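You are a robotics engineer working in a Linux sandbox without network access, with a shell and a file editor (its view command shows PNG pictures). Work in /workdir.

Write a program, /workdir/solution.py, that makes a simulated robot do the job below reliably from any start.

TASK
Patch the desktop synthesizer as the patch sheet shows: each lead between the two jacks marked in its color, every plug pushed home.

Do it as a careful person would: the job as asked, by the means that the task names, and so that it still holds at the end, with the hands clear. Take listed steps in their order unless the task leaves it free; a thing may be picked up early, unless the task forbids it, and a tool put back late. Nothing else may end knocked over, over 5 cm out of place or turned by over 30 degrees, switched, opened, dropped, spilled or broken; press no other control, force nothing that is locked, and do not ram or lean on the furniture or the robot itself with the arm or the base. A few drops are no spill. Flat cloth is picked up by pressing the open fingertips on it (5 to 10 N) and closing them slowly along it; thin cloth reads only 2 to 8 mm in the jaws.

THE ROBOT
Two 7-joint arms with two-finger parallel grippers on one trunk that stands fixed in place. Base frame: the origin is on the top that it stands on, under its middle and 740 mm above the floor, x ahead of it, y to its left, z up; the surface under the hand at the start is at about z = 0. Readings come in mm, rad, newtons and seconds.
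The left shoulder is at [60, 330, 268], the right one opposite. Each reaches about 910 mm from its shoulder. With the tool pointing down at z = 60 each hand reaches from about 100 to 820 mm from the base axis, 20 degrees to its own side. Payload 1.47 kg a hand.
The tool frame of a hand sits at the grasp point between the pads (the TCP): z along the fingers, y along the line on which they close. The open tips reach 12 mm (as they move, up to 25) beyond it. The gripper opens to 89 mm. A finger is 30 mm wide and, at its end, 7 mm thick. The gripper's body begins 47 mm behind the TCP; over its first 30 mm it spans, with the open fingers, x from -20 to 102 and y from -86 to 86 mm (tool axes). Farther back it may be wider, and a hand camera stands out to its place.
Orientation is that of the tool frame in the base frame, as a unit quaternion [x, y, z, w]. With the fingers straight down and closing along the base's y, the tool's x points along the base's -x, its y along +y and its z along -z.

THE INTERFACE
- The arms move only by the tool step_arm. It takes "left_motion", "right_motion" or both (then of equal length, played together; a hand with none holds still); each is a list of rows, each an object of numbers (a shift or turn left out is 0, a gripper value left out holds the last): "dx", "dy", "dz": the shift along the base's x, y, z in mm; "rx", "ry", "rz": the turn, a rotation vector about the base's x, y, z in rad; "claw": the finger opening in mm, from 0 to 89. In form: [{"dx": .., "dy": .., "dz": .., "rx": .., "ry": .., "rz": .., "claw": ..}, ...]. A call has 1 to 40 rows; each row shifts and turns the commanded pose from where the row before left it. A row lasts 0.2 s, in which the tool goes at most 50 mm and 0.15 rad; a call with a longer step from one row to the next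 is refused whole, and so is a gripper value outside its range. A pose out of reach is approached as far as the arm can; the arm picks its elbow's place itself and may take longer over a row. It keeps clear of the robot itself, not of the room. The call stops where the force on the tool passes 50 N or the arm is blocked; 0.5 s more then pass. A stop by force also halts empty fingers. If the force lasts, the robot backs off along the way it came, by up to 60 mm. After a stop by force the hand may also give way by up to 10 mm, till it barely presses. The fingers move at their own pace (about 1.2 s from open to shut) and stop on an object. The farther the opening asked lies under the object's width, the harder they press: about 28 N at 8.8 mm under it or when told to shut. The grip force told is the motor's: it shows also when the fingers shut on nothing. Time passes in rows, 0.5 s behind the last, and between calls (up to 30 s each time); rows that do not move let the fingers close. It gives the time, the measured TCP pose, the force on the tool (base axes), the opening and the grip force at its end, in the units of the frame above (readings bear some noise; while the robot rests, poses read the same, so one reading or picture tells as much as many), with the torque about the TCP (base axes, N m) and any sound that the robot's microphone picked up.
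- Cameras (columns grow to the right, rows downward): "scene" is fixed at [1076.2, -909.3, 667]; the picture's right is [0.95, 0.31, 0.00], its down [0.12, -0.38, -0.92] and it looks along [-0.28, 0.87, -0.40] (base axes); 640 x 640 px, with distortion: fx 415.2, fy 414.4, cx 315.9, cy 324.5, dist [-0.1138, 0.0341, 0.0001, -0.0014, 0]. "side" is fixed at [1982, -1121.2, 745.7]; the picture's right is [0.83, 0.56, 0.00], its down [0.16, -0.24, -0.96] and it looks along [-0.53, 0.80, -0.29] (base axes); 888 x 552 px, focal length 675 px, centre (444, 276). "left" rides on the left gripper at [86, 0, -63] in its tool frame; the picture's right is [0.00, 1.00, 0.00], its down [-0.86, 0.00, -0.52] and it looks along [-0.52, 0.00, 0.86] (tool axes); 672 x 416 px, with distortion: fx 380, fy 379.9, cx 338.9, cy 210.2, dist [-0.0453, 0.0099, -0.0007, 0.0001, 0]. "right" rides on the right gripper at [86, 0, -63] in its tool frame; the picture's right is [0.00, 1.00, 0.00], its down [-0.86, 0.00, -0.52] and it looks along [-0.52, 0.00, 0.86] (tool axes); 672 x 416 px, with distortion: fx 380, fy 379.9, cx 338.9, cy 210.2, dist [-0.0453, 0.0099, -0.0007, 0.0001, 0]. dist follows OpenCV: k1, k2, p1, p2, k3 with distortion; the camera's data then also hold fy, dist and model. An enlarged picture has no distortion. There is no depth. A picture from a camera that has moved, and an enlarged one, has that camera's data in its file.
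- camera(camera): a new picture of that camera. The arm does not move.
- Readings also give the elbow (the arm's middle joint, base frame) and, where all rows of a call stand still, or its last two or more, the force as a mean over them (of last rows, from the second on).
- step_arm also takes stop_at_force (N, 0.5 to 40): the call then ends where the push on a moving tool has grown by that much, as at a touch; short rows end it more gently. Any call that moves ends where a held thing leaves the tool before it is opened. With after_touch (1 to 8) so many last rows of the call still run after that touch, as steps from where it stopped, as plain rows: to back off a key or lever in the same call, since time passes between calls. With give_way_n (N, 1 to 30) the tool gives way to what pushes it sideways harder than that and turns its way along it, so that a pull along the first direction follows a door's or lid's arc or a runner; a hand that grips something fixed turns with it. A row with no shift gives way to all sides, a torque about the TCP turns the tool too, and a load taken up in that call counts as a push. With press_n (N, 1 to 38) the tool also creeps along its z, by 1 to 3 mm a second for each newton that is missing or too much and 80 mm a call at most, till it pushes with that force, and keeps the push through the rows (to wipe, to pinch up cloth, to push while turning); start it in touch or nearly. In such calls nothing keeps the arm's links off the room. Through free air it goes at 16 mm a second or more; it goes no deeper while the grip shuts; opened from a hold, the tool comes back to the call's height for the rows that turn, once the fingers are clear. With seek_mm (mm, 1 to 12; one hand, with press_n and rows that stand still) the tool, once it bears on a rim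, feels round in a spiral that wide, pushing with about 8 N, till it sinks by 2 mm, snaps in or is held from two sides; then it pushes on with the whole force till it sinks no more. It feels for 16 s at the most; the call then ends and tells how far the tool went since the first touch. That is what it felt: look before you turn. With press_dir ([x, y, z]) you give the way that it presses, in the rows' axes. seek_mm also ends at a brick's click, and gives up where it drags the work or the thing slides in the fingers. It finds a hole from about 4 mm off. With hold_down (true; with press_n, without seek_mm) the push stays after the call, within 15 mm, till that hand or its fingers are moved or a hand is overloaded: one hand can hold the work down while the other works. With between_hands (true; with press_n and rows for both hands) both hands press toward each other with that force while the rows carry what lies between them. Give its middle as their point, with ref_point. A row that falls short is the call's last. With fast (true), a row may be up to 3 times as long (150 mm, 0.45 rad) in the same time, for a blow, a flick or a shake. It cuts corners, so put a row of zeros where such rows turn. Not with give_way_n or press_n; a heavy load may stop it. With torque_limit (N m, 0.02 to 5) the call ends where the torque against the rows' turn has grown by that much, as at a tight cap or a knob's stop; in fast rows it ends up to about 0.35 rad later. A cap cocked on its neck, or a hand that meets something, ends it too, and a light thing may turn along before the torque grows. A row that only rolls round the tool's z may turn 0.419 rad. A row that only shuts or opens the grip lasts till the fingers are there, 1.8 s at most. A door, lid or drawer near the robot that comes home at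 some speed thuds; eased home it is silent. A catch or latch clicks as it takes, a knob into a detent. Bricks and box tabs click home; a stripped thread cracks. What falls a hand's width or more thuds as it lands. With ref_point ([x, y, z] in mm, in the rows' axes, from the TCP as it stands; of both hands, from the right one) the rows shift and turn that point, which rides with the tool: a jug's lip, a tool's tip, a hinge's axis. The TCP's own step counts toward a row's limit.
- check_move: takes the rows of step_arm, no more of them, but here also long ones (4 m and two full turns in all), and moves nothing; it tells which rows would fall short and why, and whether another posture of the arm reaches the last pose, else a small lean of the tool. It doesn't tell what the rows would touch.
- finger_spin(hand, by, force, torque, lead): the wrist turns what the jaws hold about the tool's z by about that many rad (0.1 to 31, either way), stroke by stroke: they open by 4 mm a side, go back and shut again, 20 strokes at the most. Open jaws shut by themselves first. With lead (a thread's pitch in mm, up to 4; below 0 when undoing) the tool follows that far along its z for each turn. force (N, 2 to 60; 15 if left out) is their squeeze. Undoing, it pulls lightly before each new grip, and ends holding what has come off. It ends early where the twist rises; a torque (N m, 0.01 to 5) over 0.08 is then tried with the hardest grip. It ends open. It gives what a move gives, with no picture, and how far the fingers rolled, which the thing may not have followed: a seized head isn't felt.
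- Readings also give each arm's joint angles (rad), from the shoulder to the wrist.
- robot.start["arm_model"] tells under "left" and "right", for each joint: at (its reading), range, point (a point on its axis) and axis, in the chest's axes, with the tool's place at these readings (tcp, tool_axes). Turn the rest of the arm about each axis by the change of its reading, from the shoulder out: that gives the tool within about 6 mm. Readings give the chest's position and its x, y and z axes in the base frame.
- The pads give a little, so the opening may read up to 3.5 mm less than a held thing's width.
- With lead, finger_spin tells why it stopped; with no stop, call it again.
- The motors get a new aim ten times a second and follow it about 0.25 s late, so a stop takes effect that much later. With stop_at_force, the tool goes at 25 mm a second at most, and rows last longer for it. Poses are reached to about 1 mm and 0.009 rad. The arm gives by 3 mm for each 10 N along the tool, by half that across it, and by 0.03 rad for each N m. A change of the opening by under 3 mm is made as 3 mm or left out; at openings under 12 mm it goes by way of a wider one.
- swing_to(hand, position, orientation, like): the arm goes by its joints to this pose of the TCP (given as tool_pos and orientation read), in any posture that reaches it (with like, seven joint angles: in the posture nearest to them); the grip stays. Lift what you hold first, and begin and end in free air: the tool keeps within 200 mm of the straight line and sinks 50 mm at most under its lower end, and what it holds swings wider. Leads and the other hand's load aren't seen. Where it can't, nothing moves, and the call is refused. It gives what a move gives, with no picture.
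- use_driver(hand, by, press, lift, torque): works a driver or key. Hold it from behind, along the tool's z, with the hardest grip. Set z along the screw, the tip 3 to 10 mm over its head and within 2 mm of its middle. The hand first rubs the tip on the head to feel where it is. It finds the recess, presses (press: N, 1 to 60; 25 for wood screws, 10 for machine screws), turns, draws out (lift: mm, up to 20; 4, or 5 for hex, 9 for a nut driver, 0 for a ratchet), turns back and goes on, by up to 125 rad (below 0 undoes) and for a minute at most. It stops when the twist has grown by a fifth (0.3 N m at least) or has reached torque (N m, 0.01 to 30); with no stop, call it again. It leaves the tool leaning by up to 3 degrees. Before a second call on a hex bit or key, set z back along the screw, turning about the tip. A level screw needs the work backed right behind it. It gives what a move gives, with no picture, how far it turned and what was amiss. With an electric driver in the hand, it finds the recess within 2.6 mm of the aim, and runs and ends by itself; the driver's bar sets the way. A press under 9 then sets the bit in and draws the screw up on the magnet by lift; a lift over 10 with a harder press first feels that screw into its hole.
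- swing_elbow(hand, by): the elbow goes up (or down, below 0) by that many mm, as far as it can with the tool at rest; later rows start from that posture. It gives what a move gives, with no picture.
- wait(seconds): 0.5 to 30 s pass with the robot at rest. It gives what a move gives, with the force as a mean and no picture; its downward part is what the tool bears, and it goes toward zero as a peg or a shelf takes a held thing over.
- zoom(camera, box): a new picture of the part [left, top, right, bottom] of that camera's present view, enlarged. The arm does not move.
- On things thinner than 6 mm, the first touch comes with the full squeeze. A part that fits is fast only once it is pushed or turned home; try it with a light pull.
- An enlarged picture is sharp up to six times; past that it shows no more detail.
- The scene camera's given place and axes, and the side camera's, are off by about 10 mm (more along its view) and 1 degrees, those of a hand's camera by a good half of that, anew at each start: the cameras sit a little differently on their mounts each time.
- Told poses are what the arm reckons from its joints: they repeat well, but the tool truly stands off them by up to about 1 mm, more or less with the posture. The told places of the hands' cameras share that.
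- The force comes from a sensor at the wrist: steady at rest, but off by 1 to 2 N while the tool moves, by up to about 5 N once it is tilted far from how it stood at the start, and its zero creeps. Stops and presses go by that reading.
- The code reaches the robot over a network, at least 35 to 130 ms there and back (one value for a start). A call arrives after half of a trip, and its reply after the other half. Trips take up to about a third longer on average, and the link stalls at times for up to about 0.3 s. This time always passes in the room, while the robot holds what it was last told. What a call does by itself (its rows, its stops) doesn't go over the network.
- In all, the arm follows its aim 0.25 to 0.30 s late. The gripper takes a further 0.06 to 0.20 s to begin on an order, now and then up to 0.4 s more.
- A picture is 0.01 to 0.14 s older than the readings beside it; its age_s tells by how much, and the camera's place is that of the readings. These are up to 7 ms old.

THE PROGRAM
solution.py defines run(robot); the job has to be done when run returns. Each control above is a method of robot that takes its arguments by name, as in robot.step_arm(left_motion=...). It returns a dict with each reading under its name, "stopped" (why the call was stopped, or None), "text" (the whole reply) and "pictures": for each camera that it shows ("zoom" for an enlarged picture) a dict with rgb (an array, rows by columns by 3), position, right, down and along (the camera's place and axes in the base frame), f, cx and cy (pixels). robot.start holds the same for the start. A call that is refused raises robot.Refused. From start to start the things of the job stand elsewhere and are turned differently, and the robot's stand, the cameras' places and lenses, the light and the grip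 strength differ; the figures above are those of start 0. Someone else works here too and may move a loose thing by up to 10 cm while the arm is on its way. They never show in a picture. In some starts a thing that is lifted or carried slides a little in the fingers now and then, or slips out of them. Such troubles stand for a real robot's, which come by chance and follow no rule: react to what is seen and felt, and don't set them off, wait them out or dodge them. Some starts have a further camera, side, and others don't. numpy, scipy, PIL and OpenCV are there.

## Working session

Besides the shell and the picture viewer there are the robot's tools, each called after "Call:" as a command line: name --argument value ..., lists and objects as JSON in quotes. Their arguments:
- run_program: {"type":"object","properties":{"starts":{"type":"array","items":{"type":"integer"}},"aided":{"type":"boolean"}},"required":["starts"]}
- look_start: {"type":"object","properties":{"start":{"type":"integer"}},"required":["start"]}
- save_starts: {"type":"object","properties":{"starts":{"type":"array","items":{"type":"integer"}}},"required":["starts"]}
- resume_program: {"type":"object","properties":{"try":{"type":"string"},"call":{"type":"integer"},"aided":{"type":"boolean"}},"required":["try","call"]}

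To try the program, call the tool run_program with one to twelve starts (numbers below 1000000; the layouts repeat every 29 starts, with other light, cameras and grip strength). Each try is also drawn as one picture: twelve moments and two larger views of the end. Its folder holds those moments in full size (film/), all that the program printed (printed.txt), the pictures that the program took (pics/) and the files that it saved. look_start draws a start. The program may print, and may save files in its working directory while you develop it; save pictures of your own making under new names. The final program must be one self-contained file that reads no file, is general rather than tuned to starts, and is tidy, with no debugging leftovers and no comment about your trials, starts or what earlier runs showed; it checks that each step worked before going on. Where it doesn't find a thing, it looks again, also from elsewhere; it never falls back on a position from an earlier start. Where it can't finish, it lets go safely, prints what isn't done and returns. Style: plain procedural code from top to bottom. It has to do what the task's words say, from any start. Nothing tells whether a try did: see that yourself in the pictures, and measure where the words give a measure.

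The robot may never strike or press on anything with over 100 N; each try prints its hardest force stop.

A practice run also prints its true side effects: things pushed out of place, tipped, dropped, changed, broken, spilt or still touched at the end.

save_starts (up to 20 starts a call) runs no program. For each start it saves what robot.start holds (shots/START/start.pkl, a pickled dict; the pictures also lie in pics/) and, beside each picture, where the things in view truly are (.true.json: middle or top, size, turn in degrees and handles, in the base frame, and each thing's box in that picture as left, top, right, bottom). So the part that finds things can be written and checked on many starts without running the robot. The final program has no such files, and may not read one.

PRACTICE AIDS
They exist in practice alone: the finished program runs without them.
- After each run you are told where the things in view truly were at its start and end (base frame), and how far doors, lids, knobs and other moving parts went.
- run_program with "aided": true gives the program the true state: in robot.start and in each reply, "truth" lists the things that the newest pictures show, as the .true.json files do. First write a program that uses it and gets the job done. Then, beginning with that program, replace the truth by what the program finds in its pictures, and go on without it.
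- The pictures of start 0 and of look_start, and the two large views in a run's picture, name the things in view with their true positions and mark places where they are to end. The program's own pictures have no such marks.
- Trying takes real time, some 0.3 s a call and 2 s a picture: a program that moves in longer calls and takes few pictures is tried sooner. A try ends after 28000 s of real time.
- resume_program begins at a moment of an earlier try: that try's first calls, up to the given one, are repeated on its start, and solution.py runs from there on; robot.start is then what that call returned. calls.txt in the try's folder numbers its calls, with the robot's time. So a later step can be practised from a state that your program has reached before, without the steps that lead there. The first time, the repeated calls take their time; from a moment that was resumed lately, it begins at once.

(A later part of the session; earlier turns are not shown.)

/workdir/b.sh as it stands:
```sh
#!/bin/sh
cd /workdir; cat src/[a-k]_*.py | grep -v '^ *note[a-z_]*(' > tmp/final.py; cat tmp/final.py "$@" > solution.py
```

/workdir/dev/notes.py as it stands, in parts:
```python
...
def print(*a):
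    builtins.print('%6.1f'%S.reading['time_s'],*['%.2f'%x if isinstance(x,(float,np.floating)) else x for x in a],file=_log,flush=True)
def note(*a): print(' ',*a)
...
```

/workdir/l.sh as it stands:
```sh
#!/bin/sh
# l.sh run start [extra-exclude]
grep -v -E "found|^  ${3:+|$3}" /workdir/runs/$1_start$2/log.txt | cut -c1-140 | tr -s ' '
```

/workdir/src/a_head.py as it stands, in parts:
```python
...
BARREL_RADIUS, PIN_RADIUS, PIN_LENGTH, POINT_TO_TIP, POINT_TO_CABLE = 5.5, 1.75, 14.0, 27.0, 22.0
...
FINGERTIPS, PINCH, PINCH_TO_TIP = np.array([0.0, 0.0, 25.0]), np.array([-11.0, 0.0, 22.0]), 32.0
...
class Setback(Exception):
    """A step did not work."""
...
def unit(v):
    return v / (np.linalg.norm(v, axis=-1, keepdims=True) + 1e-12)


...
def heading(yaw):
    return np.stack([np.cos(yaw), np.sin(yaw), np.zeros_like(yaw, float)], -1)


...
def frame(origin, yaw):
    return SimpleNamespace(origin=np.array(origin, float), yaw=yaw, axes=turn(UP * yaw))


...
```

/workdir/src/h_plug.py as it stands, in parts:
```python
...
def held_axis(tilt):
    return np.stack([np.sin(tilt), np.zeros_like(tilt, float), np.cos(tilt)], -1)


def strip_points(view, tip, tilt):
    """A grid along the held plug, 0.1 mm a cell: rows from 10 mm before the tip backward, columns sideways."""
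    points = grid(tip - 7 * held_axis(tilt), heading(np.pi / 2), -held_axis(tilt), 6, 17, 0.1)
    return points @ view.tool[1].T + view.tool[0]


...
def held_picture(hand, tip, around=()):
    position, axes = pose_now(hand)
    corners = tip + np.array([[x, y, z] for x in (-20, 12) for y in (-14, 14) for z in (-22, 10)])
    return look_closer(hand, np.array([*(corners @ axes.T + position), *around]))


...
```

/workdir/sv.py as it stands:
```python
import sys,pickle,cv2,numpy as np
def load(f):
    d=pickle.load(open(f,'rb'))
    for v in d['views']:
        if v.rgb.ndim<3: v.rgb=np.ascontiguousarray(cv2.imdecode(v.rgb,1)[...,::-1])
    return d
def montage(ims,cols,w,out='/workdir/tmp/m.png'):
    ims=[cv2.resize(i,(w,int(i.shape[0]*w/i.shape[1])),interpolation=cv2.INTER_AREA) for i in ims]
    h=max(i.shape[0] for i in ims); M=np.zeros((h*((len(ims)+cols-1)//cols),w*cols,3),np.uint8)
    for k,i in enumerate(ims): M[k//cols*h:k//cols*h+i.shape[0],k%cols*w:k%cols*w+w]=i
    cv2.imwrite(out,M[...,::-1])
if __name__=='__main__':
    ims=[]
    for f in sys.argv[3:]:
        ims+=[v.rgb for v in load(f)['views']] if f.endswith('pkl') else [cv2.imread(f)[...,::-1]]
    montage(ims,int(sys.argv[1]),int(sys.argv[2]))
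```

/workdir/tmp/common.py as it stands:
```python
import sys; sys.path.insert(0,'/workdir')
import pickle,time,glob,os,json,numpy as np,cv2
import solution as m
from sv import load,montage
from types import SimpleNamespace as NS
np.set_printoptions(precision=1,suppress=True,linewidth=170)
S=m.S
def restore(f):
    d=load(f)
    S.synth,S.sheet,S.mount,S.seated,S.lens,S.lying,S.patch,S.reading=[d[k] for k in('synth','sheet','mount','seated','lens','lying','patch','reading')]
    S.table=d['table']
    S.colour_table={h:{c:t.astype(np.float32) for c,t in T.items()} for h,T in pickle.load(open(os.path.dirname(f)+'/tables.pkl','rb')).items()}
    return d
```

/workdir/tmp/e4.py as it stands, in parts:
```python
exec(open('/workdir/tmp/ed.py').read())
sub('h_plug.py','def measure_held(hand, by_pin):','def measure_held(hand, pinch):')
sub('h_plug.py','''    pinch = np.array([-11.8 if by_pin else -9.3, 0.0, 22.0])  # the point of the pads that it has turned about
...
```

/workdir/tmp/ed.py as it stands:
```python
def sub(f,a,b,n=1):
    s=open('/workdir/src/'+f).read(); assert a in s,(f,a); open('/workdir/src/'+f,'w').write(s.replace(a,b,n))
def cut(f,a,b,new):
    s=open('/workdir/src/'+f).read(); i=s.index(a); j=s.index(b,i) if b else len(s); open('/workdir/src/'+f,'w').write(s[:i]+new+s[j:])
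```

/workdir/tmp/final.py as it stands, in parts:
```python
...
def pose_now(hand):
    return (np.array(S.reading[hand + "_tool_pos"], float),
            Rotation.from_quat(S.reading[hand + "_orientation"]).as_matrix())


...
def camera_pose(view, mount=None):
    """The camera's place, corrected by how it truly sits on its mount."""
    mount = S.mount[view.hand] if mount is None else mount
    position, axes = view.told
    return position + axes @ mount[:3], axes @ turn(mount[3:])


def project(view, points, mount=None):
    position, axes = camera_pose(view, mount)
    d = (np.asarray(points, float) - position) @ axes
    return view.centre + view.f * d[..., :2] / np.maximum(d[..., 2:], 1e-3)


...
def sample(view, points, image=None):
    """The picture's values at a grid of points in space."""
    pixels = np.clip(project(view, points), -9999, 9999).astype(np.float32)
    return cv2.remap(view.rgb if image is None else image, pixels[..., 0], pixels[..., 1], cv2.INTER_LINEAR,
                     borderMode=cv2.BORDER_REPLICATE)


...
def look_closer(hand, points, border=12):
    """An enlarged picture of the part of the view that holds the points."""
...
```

```bash
cd /workdir; ./l.sh 021 2 | head -100
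```

```text
 109.7 calibrated 14 [408.9 -69.2 50. ] [ 1.5 -4.7 -4. -4.8 -0.4 -5.6] [ -0.1 -2.5 -9.8 -5.7 -12.2 5.8] own 0.47
 190.2 plan red r j1 1.6 t58 yaw 140 H 345 rest [ -53 -141 -41] -30
 208.8 seen 0.94 [-300.8 83.7 -35. ] yaw 84 dip -6 off 1 err [-1.5 1.7 1.5] 6 deg
 208.8 then r j1 1.7 t58 yaw 160 H 345 rest [ -53 -141 -41] -30
 219.0 picked T tilt 90 [-0.3 0.6 30.3] z14 F [ 0. -0.8 0.9] w11.2
 232.7 rim 227 contrast 5.76 y 0.00 L 34.07
 232.7 hole offset [0.4 0.1 0. ] 1
 235.9 touch 49 [12.9 0. 42.3] T tilt 32 [-1.8 0.6 30.4] z68 F [-0.4 0.6 0.8] w11.2
 242.2 arc [-15. 0.2 26.8] T tilt 30 [-1.9 0.2 30.1] z66 F [-3.9 1.7 4.7] w11.2
 243.7 arc [-11.9 0.2 28. ] T tilt 25 [-3.8 0. 31. ] z67 F [-5.8 0.6 4.7] w11.2
 245.2 arc [-6.4 -0.2 29.4] T tilt 14 [-5. 0.5 31.9] z68 F [-4.2 0.9 3. ] w11.2
 246.8 arc [-2.4 -0.1 29.5] T tilt 7 [-6.3 0.9 33.6] z67 F [-4.6 1.3 3.9] w11.2
 248.1 arc [ 0.3 -0.2 29.2] T tilt 3 [-8. 0.8 33.9] z67 F [-3.8 1.7 3.8] w11.2
 248.1 depth 3.90
 254.1 press 10.8 [ 0.4 1.2 13.5] True
 260.5 == red 1 real 337 cpu 30
 260.5 plan red r j2 0.5 t58 yaw -20 H 135 
 273.6 seen 0.92 [ -82.6 -110.8 -40.1] yaw 95 dip 21 off 42 err [-0.7 1.2 1.1] 6 deg
 273.6 plan red r j2 1.5 t58 yaw -20 H 135 
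 288.4 picked T tilt 81 [ 0.9 1.9 29.3] z7 F [0. 0. 1.3] w11.5
 298.1 rim 275 contrast 1.63 y 1.10 L 29.41
 298.1 hole offset [-0.1 -1.8 0. ] 1
 302.1 touch 54 [11.1 1.1 37.9] T tilt 51 [-0.3 -0.5 29. ] z64 F [-0.8 -0. 1. ] w11.2
 308.2 arc [-11.8 -1.7 23.4] T tilt 53 [ 0.2 -0.5 28.9] z63 F [-0.7 0.3 0.2] w11.2
 309.7 arc [-7.7 -1.9 22.3] T tilt 55 [ 0.7 -0.5 27.6] z63 F [-0.1 0.2 -0.1] w11.2
 311.2 arc [-3.6 -1.3 21.3] T tilt 58 [ 0.8 -1. 27.6] z62 F [-1. -0.9 3. ] w11.2
 312.8 arc [-0.1 -1.3 20.7] T tilt 58 [ 0.2 -0.8 27.1] z62 F [-1.9 0. 3.1] w11.2
 312.8 depth 8.25
 319.7 press 8.3 [-2.9 -2.6 26.1] False
 321.4 stuck T tilt 75 [ 0.5 -0.9 23.5] z57 F [0.6 0.5 2.7] w11.2
 325.4 regrip T tilt 57 [19.8 -0.7 18.4] z62 F [-0.2 -0.1 0. ] w11.5
 338.0 press 6.7 [-0.5 -1.5 43.4] False
 344.4 regrip T tilt 51 [16.7 -1.2 15.4] z64 F [-0.8 0.3 -0.2] w11.5
 356.3 press 5.2 [ 2. 0.2 39.9] False
 357.9 The red lead: the plug did not go home
 357.9 == fail_red 1 real 530 cpu 32
 384.5 plan red r j2 0.5 t36 yaw -20 H 135 
 398.4 seen 0.93 [-109.9 -108.4 -29.2] yaw -118 dip 51 off 3 err [-0.1 -0.6 0. ] 4 deg
 398.4 then r j2 0.5 t43 yaw -20 H 135 
 407.6 picked T tilt 42 [-3.1 0. 31. ] z16 F [-0.1 0. 0.5] w11.2
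 415.7 rim 235 contrast 6.83 y -0.50 L 32.05
 415.7 hole offset [-0.7 -0.5 0. ] 1
 418.8 touch 41 [ 9. -0.5 44.6] T tilt 27 [-2.6 -0.4 31.6] z68 F [-0.6 0.2 0.2] w11.2
 425.0 arc [-10.7 1.1 29.1] T tilt 26 [-2.2 -0.2 31.6] z67 F [-7. -1.3 4.9] w11.2
 426.5 arc [-6.1 1.1 30.8] T tilt 18 [-4.7 -0.6 32.2] z69 F [-5.3 -0.4 4.5] w11.2
 428.0 arc [-1.2 0.8 31.9] T tilt 10 [-6. -0.1 33.9] z69 F [-4.6 -0.2 4.4] w11.2
 429.2 arc [-0.1 0.3 32.2] T tilt 8 [-6.3 0.2 33.3] z70 F [-4.4 -0.6 4.5] w11.2
 429.2 depth -0.24
 433.5 rim 240 contrast 5.81 y 0.00 L 31.37
 433.5 hole offset [-0.3 -0.4 0. ] 1
 436.3 touch 5 [-8.2 0. 54.2] T tilt 9 [-6. -0.6 34. ] z70 F [-0.7 0.5 -0.1] w11.2
 441.0 depth 0.08
 445.1 rim 168 contrast 4.72 y -0.10 L 34.49
 445.1 hole offset [-0.1 0. 0. ] 1
 448.9 touch 11 [-4.9 -0.1 52.8] T tilt 9 [-6.3 0. 33.9] z70 F [-0.5 0. -0.1] w11.2
 452.9 depth 0.12
 454.1 The red lead: the pin did not find the jack
 454.1 == fail_red 1 real 716 cpu 36
 482.3 enough
```

```bash
cd /workdir; python3 sv.py 4 400 runs/021_start0/views/*aim.pkl runs/021_start2/views/*aim.pkl; ls runs/021_start2/views/*aim.pkl
```

```text
runs/021_start2/views/0232_aim.pkl
runs/021_start2/views/0298_aim.pkl
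runs/021_start2/views/0415_aim.pkl
runs/021_start2/views/0433_aim.pkl
runs/021_start2/views/0445_aim.pkl
```

View /workdir/tmp/m.png

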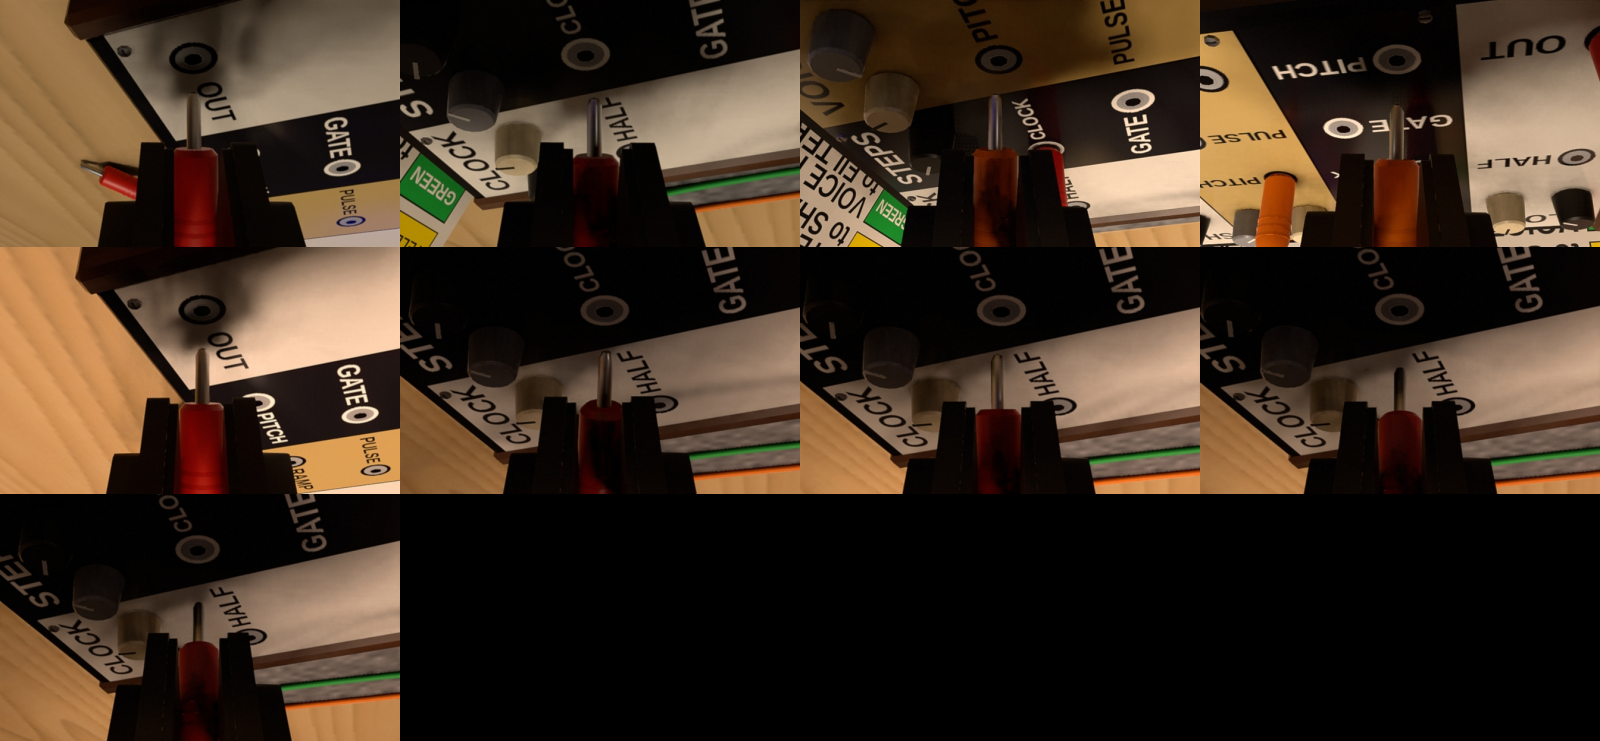

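```bash
cd /workdir; cat > tmp/e.py <<'E'
exec(open('/workdir/tmp/ed.py').read())
cut('h_plug.py','def strip_points',None,'''def held_picture(hand, around=()):
    position, axes = pose_now(hand)
    corners = np.array([[x, y, z] for x, z in ((-2, 60), (8, 22)) for y in (-14, 14)])
    return look_closer(hand, np.array([*(corners @ axes.T + position), *around]))


def pin_outline(camera, tilt):
    """Spots on the outline of the pin and the barrel's rim, from the ball of the tip: (spots, outward ways, weights)."""
    axis, side = held_axis(tilt), heading(np.pi / 2)
    sight = unit(PINCH + PINCH_TO_TIP * axis - camera)
    ahead, near = unit(axis - (axis @ sight) * sight), held_axis(tilt + np.pi / 2)
    ways = [np.cos(angle) * ahead + np.sin(angle) * side for angle in np.linspace(-1.05, 1.05, 7)]
    spots = [(PIN_RADIUS * way, way, 0.25 / 7) for way in ways]
    spots += [(k * PIN_RADIUS * side - back * axis, k * side, 0.4 / 16) for back in range(1, 9) for k in (-1, 1)]
    face, bulge = (PIN_RADIUS - PIN_LENGTH) * axis, np.sign(near @ ahead) * near
    spots += [(face + k * w * side + np.sqrt(25 - w * w) * bulge, ahead, 0.35 / 8) for w in (2.4, 3, 3.6, 4.2) for k in (-1, 1)]
    return [np.array(part) for part in zip(*spots)]


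def sight_of_pin(views):
    """The camera's place and its line of sight to the ball of the held plug's tip, both in the tool frame."""
    camera = (camera_pose(views[0])[0] - views[0].tool[0]) @ views[0].tool[1]
    roots = [np.sqrt(cv2.GaussianBlur(view.rgb.astype(np.float32), (0, 0), view.f / 1000) + 4) for view in views]
    lengths, sideways = (part.reshape(-1, 1) for part in np.meshgrid(np.arange(21, 39, 0.2), np.arange(-2, 2.1, 0.2)))
    fits = []
    for tilt in np.radians(np.arange(14, 88, 6)):
        balls = PINCH + lengths * held_axis(tilt) + sideways * heading(np.pi / 2)
        spots, ways, weights = pin_outline(camera, tilt)
        scores = 0
        for view, image in zip(views, roots):
            inner, outer = (sample(view, (balls[:, None] + spots + gap * ways) @ view.tool[1].T + view.tool[0], image)
                            for gap in (-0.25, 0.25))
            scores = scores + np.sqrt(np.linalg.norm(outer - inner, axis=2)) @ weights / len(views)
        fits.append((scores.max(), tilt, balls[scores.argmax()]))
    score, tilt, ball = max(fits, key=lambda fit: fit[0])
    note("pin", score, "tilt %d" % np.degrees(tilt), ball)
    if score < 0.8:
        raise Setback("no plug shows in the fingers")
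    return camera, unit(ball - camera)
''')
E
python3 tmp/e.py; ./b.sh dev/truth.py; cat > tmp/q4.py <<'E'
from common import *
import inspect
src=inspect.getsource(m.sight_of_pin).replace('    if score < 0.8','    return score,tilt,ball,camera,[round(f[0],2) for f in fits]\n    if score < 0.8'); exec(src,m.__dict__)
ims=[]
for f in sorted(sum((glob.glob(g) for g in sys.argv[1:]),[])):
    d=restore(f); t=time.time(); sc,tilt,ball,cam,all_=m.sight_of_pin(d['views']); v=d['views'][-1]
    print(f[-30:],'%.2f tilt %d'%(sc,np.degrees(tilt)),ball,'%.1fs'%(time.time()-t))
    sp=m.pin_outline(cam,tilt)[0]; px=m.project(v,(ball+sp)@v.tool[1].T+v.tool[0]); c=px.mean(0).astype(int); k=v.f/125
    im=(255*(v.rgb/255)**.55).astype(np.uint8); Z=200/(12*k)*1
    A=np.array([[Z,0,80-Z*c[0]],[0,Z,170-Z*c[1]]]); im=cv2.warpAffine(im,A,(160,340))
    for p in px@A[:,:2].T+A[:,2]: cv2.circle(im,tuple(p.round().astype(int).tolist()),1,(0,255,0),-1)
    ims.append(im)
montage(ims,10,160)
E
cd tmp; python3 q4.py '../runs/021*/views/*aim.pkl' '../runs/020_start[04]/views/*aim.pkl' '../runs/019*/views/*aim.pkl'
```

```text
/019_start0/views/0212_aim.pkl 1.90 tilt 26 [ 2.6 -1.6 49.9] 0.1s
/019_start0/views/0557_aim.pkl 2.02 tilt 26 [ 1.5 -2.  47.7] 0.1s
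/019_start1/views/0360_aim.pkl 1.80 tilt 14 [-3.5 -0.4 52.3] 0.1s
/019_start2/views/0216_aim.pkl 2.45 tilt 80 [21.7  1.2 27.8] 0.1s
/019_start2/views/0424_aim.pkl 2.36 tilt 20 [ 0.4  1.2 53.4] 0.1s
/019_start2/views/0636_aim.pkl 1.95 tilt 26 [ 3.6  0.8 51.8] 0.1s
/019_start5/views/0207_aim.pkl 1.86 tilt 68 [21.8 -0.4 35.3] 0.1s
/019_start5/views/0496_aim.pkl 2.08 tilt 26 [ 1.7 -1.  48.1] 0.1s
/019_start5/views/0558_aim.pkl 2.42 tilt 26 [ 2.6 -0.8 49.9] 0.1s
/020_start0/views/0253_aim.pkl 1.49 tilt 44 [15.7  0.4 49.6] 0.1s
/020_start0/views/0327_aim.pkl 1.48 tilt 56 [21.2 -0.  43.7] 0.1s
/020_start0/views/0424_aim.pkl 1.48 tilt 56 [21.2 -0.2 43.7] 0.1s
/020_start4/views/0653_aim.pkl 2.02 tilt 20 [-1.7 -0.6 47.6] 0.1s
/021_start0/views/0222_aim.pkl 2.31 tilt 62 [17.4 -0.4 37.1] 0.1s
/021_start0/views/0281_aim.pkl 2.15 tilt 32 [ 5.1  0.2 47.8] 0.1s
/021_start0/views/0370_aim.pkl 1.84 tilt 56 [16.2 -0.2 40.3] 0.1s
/021_start0/views/0431_aim.pkl 1.92 tilt 62 [16.9 -0.6 36.8] 0.1s
/021_start2/views/0232_aim.pkl 2.42 tilt 44 [11.1  0.2 44.9] 0.1s
/021_start2/views/0298_aim.pkl 1.96 tilt 62 [16.2  1.2 36.5] 0.1s
/021_start2/views/0415_aim.pkl 2.03 tilt 44 [10.1 -0.4 43.9] 0.1s
/021_start2/views/0433_aim.pkl 2.04 tilt 26 [ 2.  -0.  48.6] 0.1s
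/021_start2/views/0445_aim.pkl 2.02 tilt 26 [ 2.1  0.2 48.8] 0.1s
```

View /workdir/tmp/m.png

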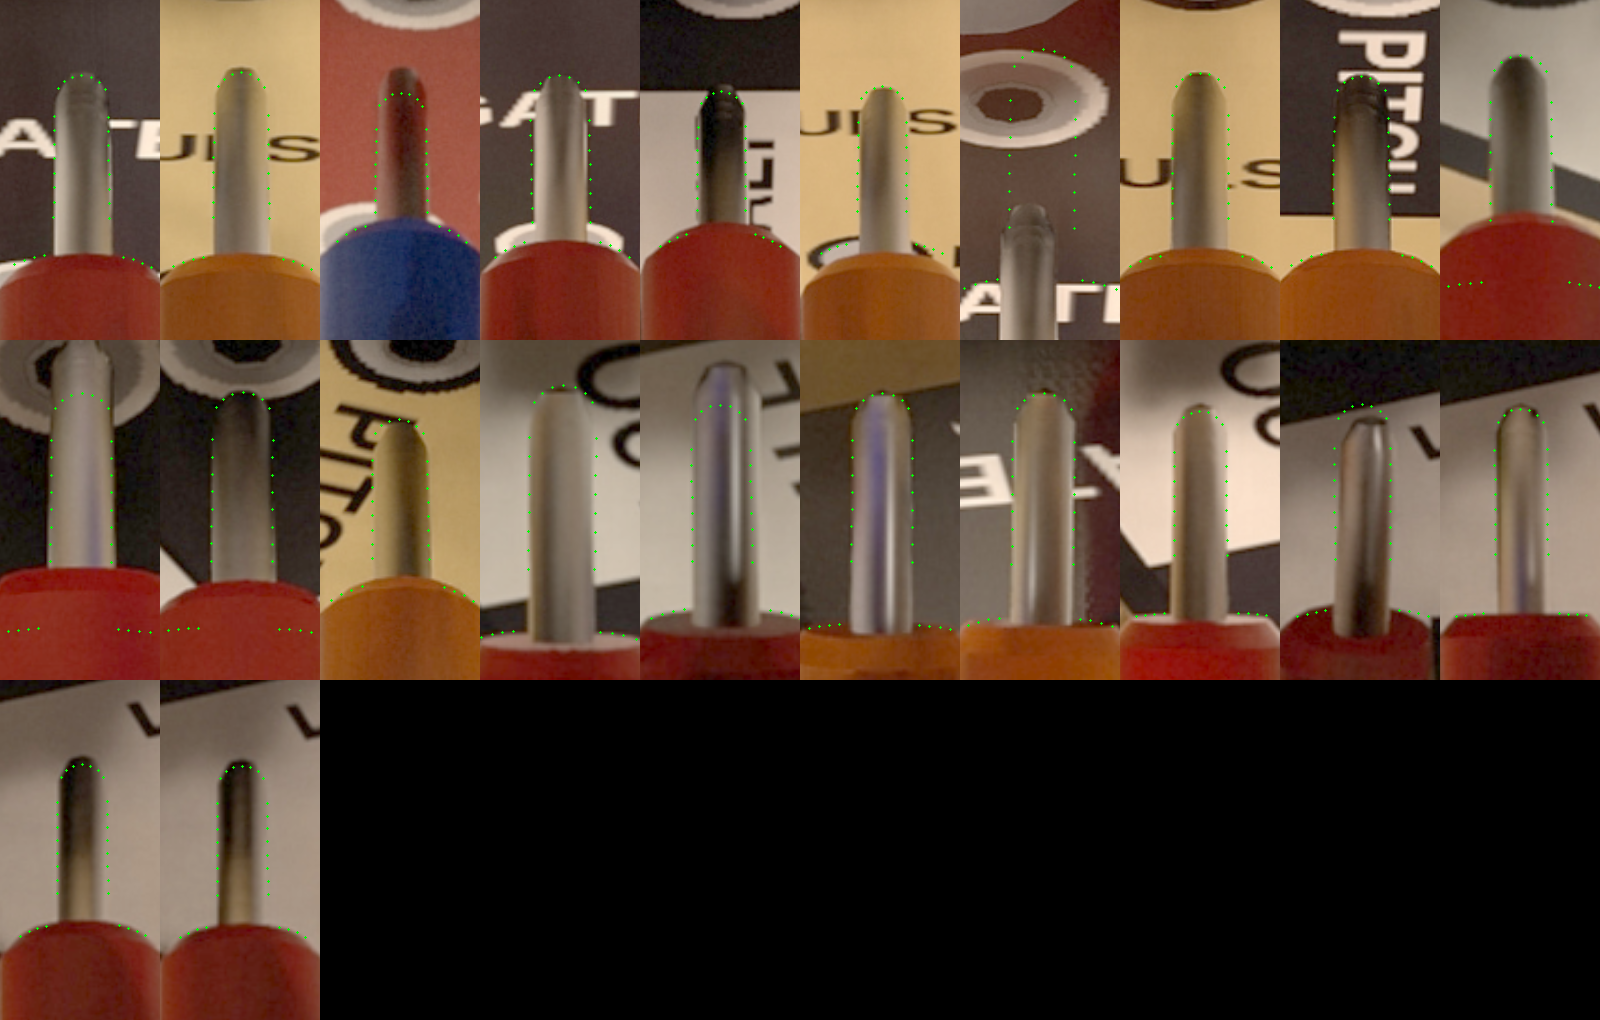

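```bash
cd /workdir; python3 sv.py 3 520 runs/021_start0/s0*.jpg runs/021_start2/s0260*.jpg runs/021_start2/s0357*.jpg
```

```text
(no output)
```

View /workdir/tmp/m.png

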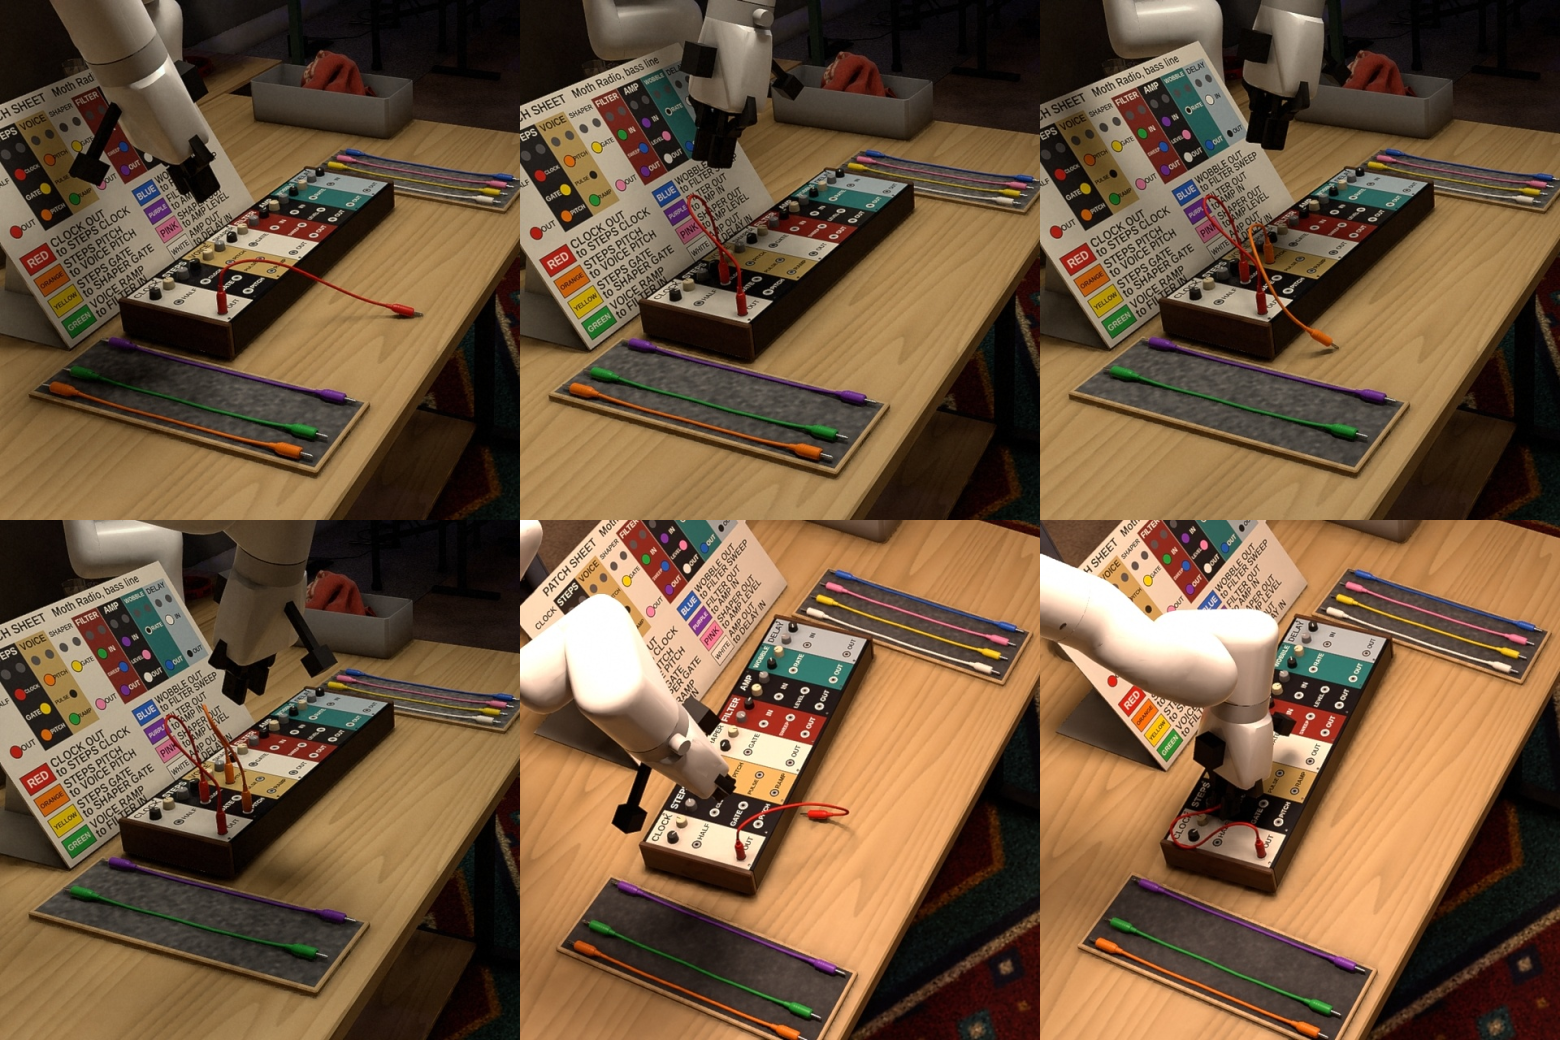

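```bash
cd /workdir; ls; wc -l src/*; cat b.sh d.sh l.sh; cat src/a_head.py
```

```text
b.sh
d.sh
dev
hv.py
l.sh
mont.py
p.sh
pics
runs
shots
solution.py
src
start0
sv.py
tmp
v.py
  129 src/a_head.py
  151 src/b_arm.py
  133 src/c_move.py
   86 src/d_cam.py
  114 src/e_synth.py
   74 src/f_sheet.py
   94 src/g_survey.py
  170 src/h_plug.py
  367 src/i_plan.py
  190 src/j_handle.py
  182 src/k_run.py
    9 src/setup_dev.py
 1699 total
#!/bin/sh
cd /workdir; cat src/[a-k]_*.py | grep -v '^ *note[a-z_]*(' > tmp/final.py; cat tmp/final.py "$@" > solution.py
#!/bin/sh
cd /workdir; cat src/[a-k]_*.py dev/truth.py dev/notes.py "$@" > solution.py; python3 -c "import ast;ast.parse(open('solution.py').read())"
#!/bin/sh
# l.sh run start [extra-exclude]
grep -v -E "found|^  ${3:+|$3}" /workdir/runs/$1_start$2/log.txt | cut -c1-140 | tr -s ' '
"""Patch the desktop synthesizer as its patch sheet shows.

Lengths are in mm.  The synthesizer's frame has u along the modules and v toward its back.
"""
from types import SimpleNamespace

import cv2
import numpy as np
from scipy.optimize import least_squares, linear_sum_assignment
from scipy.spatial.transform import Rotation

HANDS = ("left", "right")
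UP = np.array([0.0, 0.0, 1.0])

# The synthesizer: eight modules side by side, with their jacks as (name, u, v).
MODULES = [("CLOCK", "HALF", None, "OUT"), ("STEPS", "CLOCK", "GATE", "PITCH"),
           ("VOICE", "PITCH", "PULSE", "RAMP"), ("SHAPER", "GATE", None, "OUT"),
           ("FILTER", "IN", "SWEEP", "OUT"), ("AMP", "IN", "LEVEL", "OUT"),
           ("WOBBLE", "RATE", None, "OUT"), ("DELAY", "IN", None, "OUT")]
MODULE_RGB = np.array([(215, 210, 205), (30, 30, 32), (205, 170, 100), (215, 210, 205),
                       (135, 30, 30), (30, 30, 32), (30, 110, 120), (160, 180, 200)], float)
JACK_SLOTS = [(module, row) for module in range(8) for row in range(3) if MODULES[module][row + 1]]
JACK_NAMES = [MODULES[module][0] + " " + MODULES[module][row + 1] for module, row in JACK_SLOTS]
JACKS = np.array([(-200 + 54 * module + 22 * (row == 1), 8 - 32 * row, 0) for module, row in JACK_SLOTS], float)
SYNTH_HALF = np.array([225.0, 80.0])
PANEL_HEIGHT = 50.0

# The sheet on its easel, and where on its face the panel is drawn.
SHEET_HALF_WIDTH, SHEET_DEPTH, SHEET_HEIGHT = 210.0, 156.0, 265.0
SHEET_LEAN = np.radians(60)
DRAWING_SCALE, DRAWING_MIDDLE = 0.921, 211.0

# The colours of dots and leads, as shares of the paper's white.
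COLOURS = dict(red=(0.75, 0.13, 0.07), orange=(0.95, 0.49, 0.06), yellow=(0.98, 0.87, 0.07),
               green=(0.18, 0.70, 0.24), blue=(0.14, 0.38, 0.90), purple=(0.48, 0.20, 0.72),
               pink=(0.95, 0.49, 0.72), white=(1.0, 1.0, 1.0))
UNMARKED = (0.13, 0.12, 0.10)
BACKGROUNDS = [(0.79, 0.67, 0.50), (0.79, 0.62, 0.38), (0.18, 0.18, 0.19), (0.1, 0.1, 0.1)]  # wood, its shade, felt, black

# A lead: a cable between two plugs.  A plug's point is where it is gripped, its axis points to its tip.
CABLE_LENGTH = 250.0
BARREL_RADIUS, PIN_RADIUS, PIN_LENGTH, POINT_TO_TIP, POINT_TO_CABLE = 5.5, 1.75, 14.0, 27.0, 22.0
LOOSE_END_REACH, LOOSE_END_DIP = 195.0, np.radians(17)  # how the other plug lies when one is seated

# Points of the tool, and a held plug's tilt from the fingers' way: as picked (each with a cost), and once it stands.
FINGERTIPS, PINCH, PINCH_TO_TIP = np.array([0.0, 0.0, 25.0]), np.array([-11.0, 0.0, 22.0]), 32.0
GRIP_TILTS, UPRIGHT_TILT = ((np.radians(58), 0.0), (np.radians(70), 0.6)), np.radians(20)
JACK_YAWS = np.radians(np.arange(0, 360, 20))
HOPELESS = 8.0

# An arm as capsules (link, from, to, radius), for the right arm upright, from its shoulder.
ARM_CAPSULES = [
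    (0, (0, 0, -268), (0, 0, -240), 62), (0, (0, 0, -215), (0, 0, -110), 52), (1, (0, 0, -75), (0, 0, -35), 50),
    (1, (0, -18, 0), (0, 70, 0), 52), (2, (0, 72, 35), (0, 72, 100), 54), (2, (0, 35, 107), (0, -10, 115), 52),
    (3, (0, 0, 155), (0, 0, 200), 48), (3, (17, 0, 231), (35, 0, 262), 48), (3, (52, 25, 293), (52, -70, 293), 48),
    (4, (33, -78, 318), (-25, -78, 395), 46), (4, (-25, -39, 402), (-25, 0, 410), 46),
    (5, (-25, 0, 445), (-25, 0, 510), 45), (5, (-25, -35, 540), (-25, -70, 590), 38),
    (6, (-25, -65, 635), (-25, 35, 635), 42), (6, (-63, 0, 635), (-101, 0, 615), 42),
    (6, (-101, 0, 650), (-101, 0, 730), 44)]
# A nearly shut gripper with its camera, as spheres (x, y, z, radius) in the tool frame.
FINGER_SPHERES = [(x, y, z, 7.5) for x in (-7.5, 7.5) for y in (-11, 11) for z in (16, 3, -10)]
GRIPPER_SPHERES = [(0, -18, -28, 17), (0, 18, -28, 17), (0, -22, -64, 26), (0, 22, -64, 26), (0, -18, -95, 32),
                   (0, 18, -95, 32), (0, 0, -130, 44), (-44, 0, -98, 26), (89, 0, -79, 22), (60, 0, -102, 13)]
MAST_SPHERES = [(0, 0, 30, 48)] + [(-105 * k / 22, 0, 35 * k, 26) for k in range(2, 22)] + [(-105, 0, 770, 65)]
LINK_MARGIN, GRIPPER_MARGIN = 14.0, 4.0
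CLUTTER_HEIGHT = 98.0
ARCH_HEIGHT, HOVER_HEIGHT = 190.0, 215.0
PARKED = np.array([0.8, -0.1, -1.7, 1.7, 0.1, 1.44, 0.0])  # high up and out to the arm's own side

SEARCH_PLACES = [(-300, -70), (300, -70), (0, -170), (0, 0), (-300, -280), (300, -280), (-450, 60), (450, 60)]  # u, v
READY_OPENING = 24.0

S = SimpleNamespace()  # what the program knows so far


class Setback(Exception):
    """A step did not work."""


# ---------------------------------------------------------------- geometry

def unit(v):
    return v / (np.linalg.norm(v, axis=-1, keepdims=True) + 1e-12)


def turn(vector):
    return Rotation.from_rotvec(vector).as_matrix()


def heading(yaw):
    return np.stack([np.cos(yaw), np.sin(yaw), np.zeros_like(yaw, float)], -1)


def yaw_of(v):
    return np.arctan2(v[..., 1], v[..., 0])


def wrap(angle):
    return (angle + np.pi) % (2 * np.pi) - np.pi


def frame(origin, yaw):
    return SimpleNamespace(origin=np.array(origin, float), yaw=yaw, axes=turn(UP * yaw))


def to_base(f, points):
    return np.asarray(points, float) @ f.axes.T + f.origin


def to_frame(f, points):
    return (np.asarray(points, float) - f.origin) @ f.axes


def tool_axes(yaw, lean):
    """Fingers down, camera toward yaw; a positive lean points the fingers toward the camera's side."""
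    return turn(UP * yaw) @ turn([0, -lean, 0]) @ np.diag([1.0, -1.0, -1.0])


def between(start, end, step=20.0, step_angle=0.08):
    """Poses (position, axes) in even steps from start (left out) to end."""
    shift = end[0] - start[0]
    spin = Rotation.from_matrix(end[1] @ start[1].T).as_rotvec()
    n = int(max(1, np.ceil(np.linalg.norm(shift) / step), np.ceil(np.linalg.norm(spin) / step_angle)))
    return [(start[0] + shift * k / n, turn(spin * k / n) @ start[1]) for k in range(1, n + 1)]


def shifted(pose, shift):
    return pose[0] + shift, pose[1]
```

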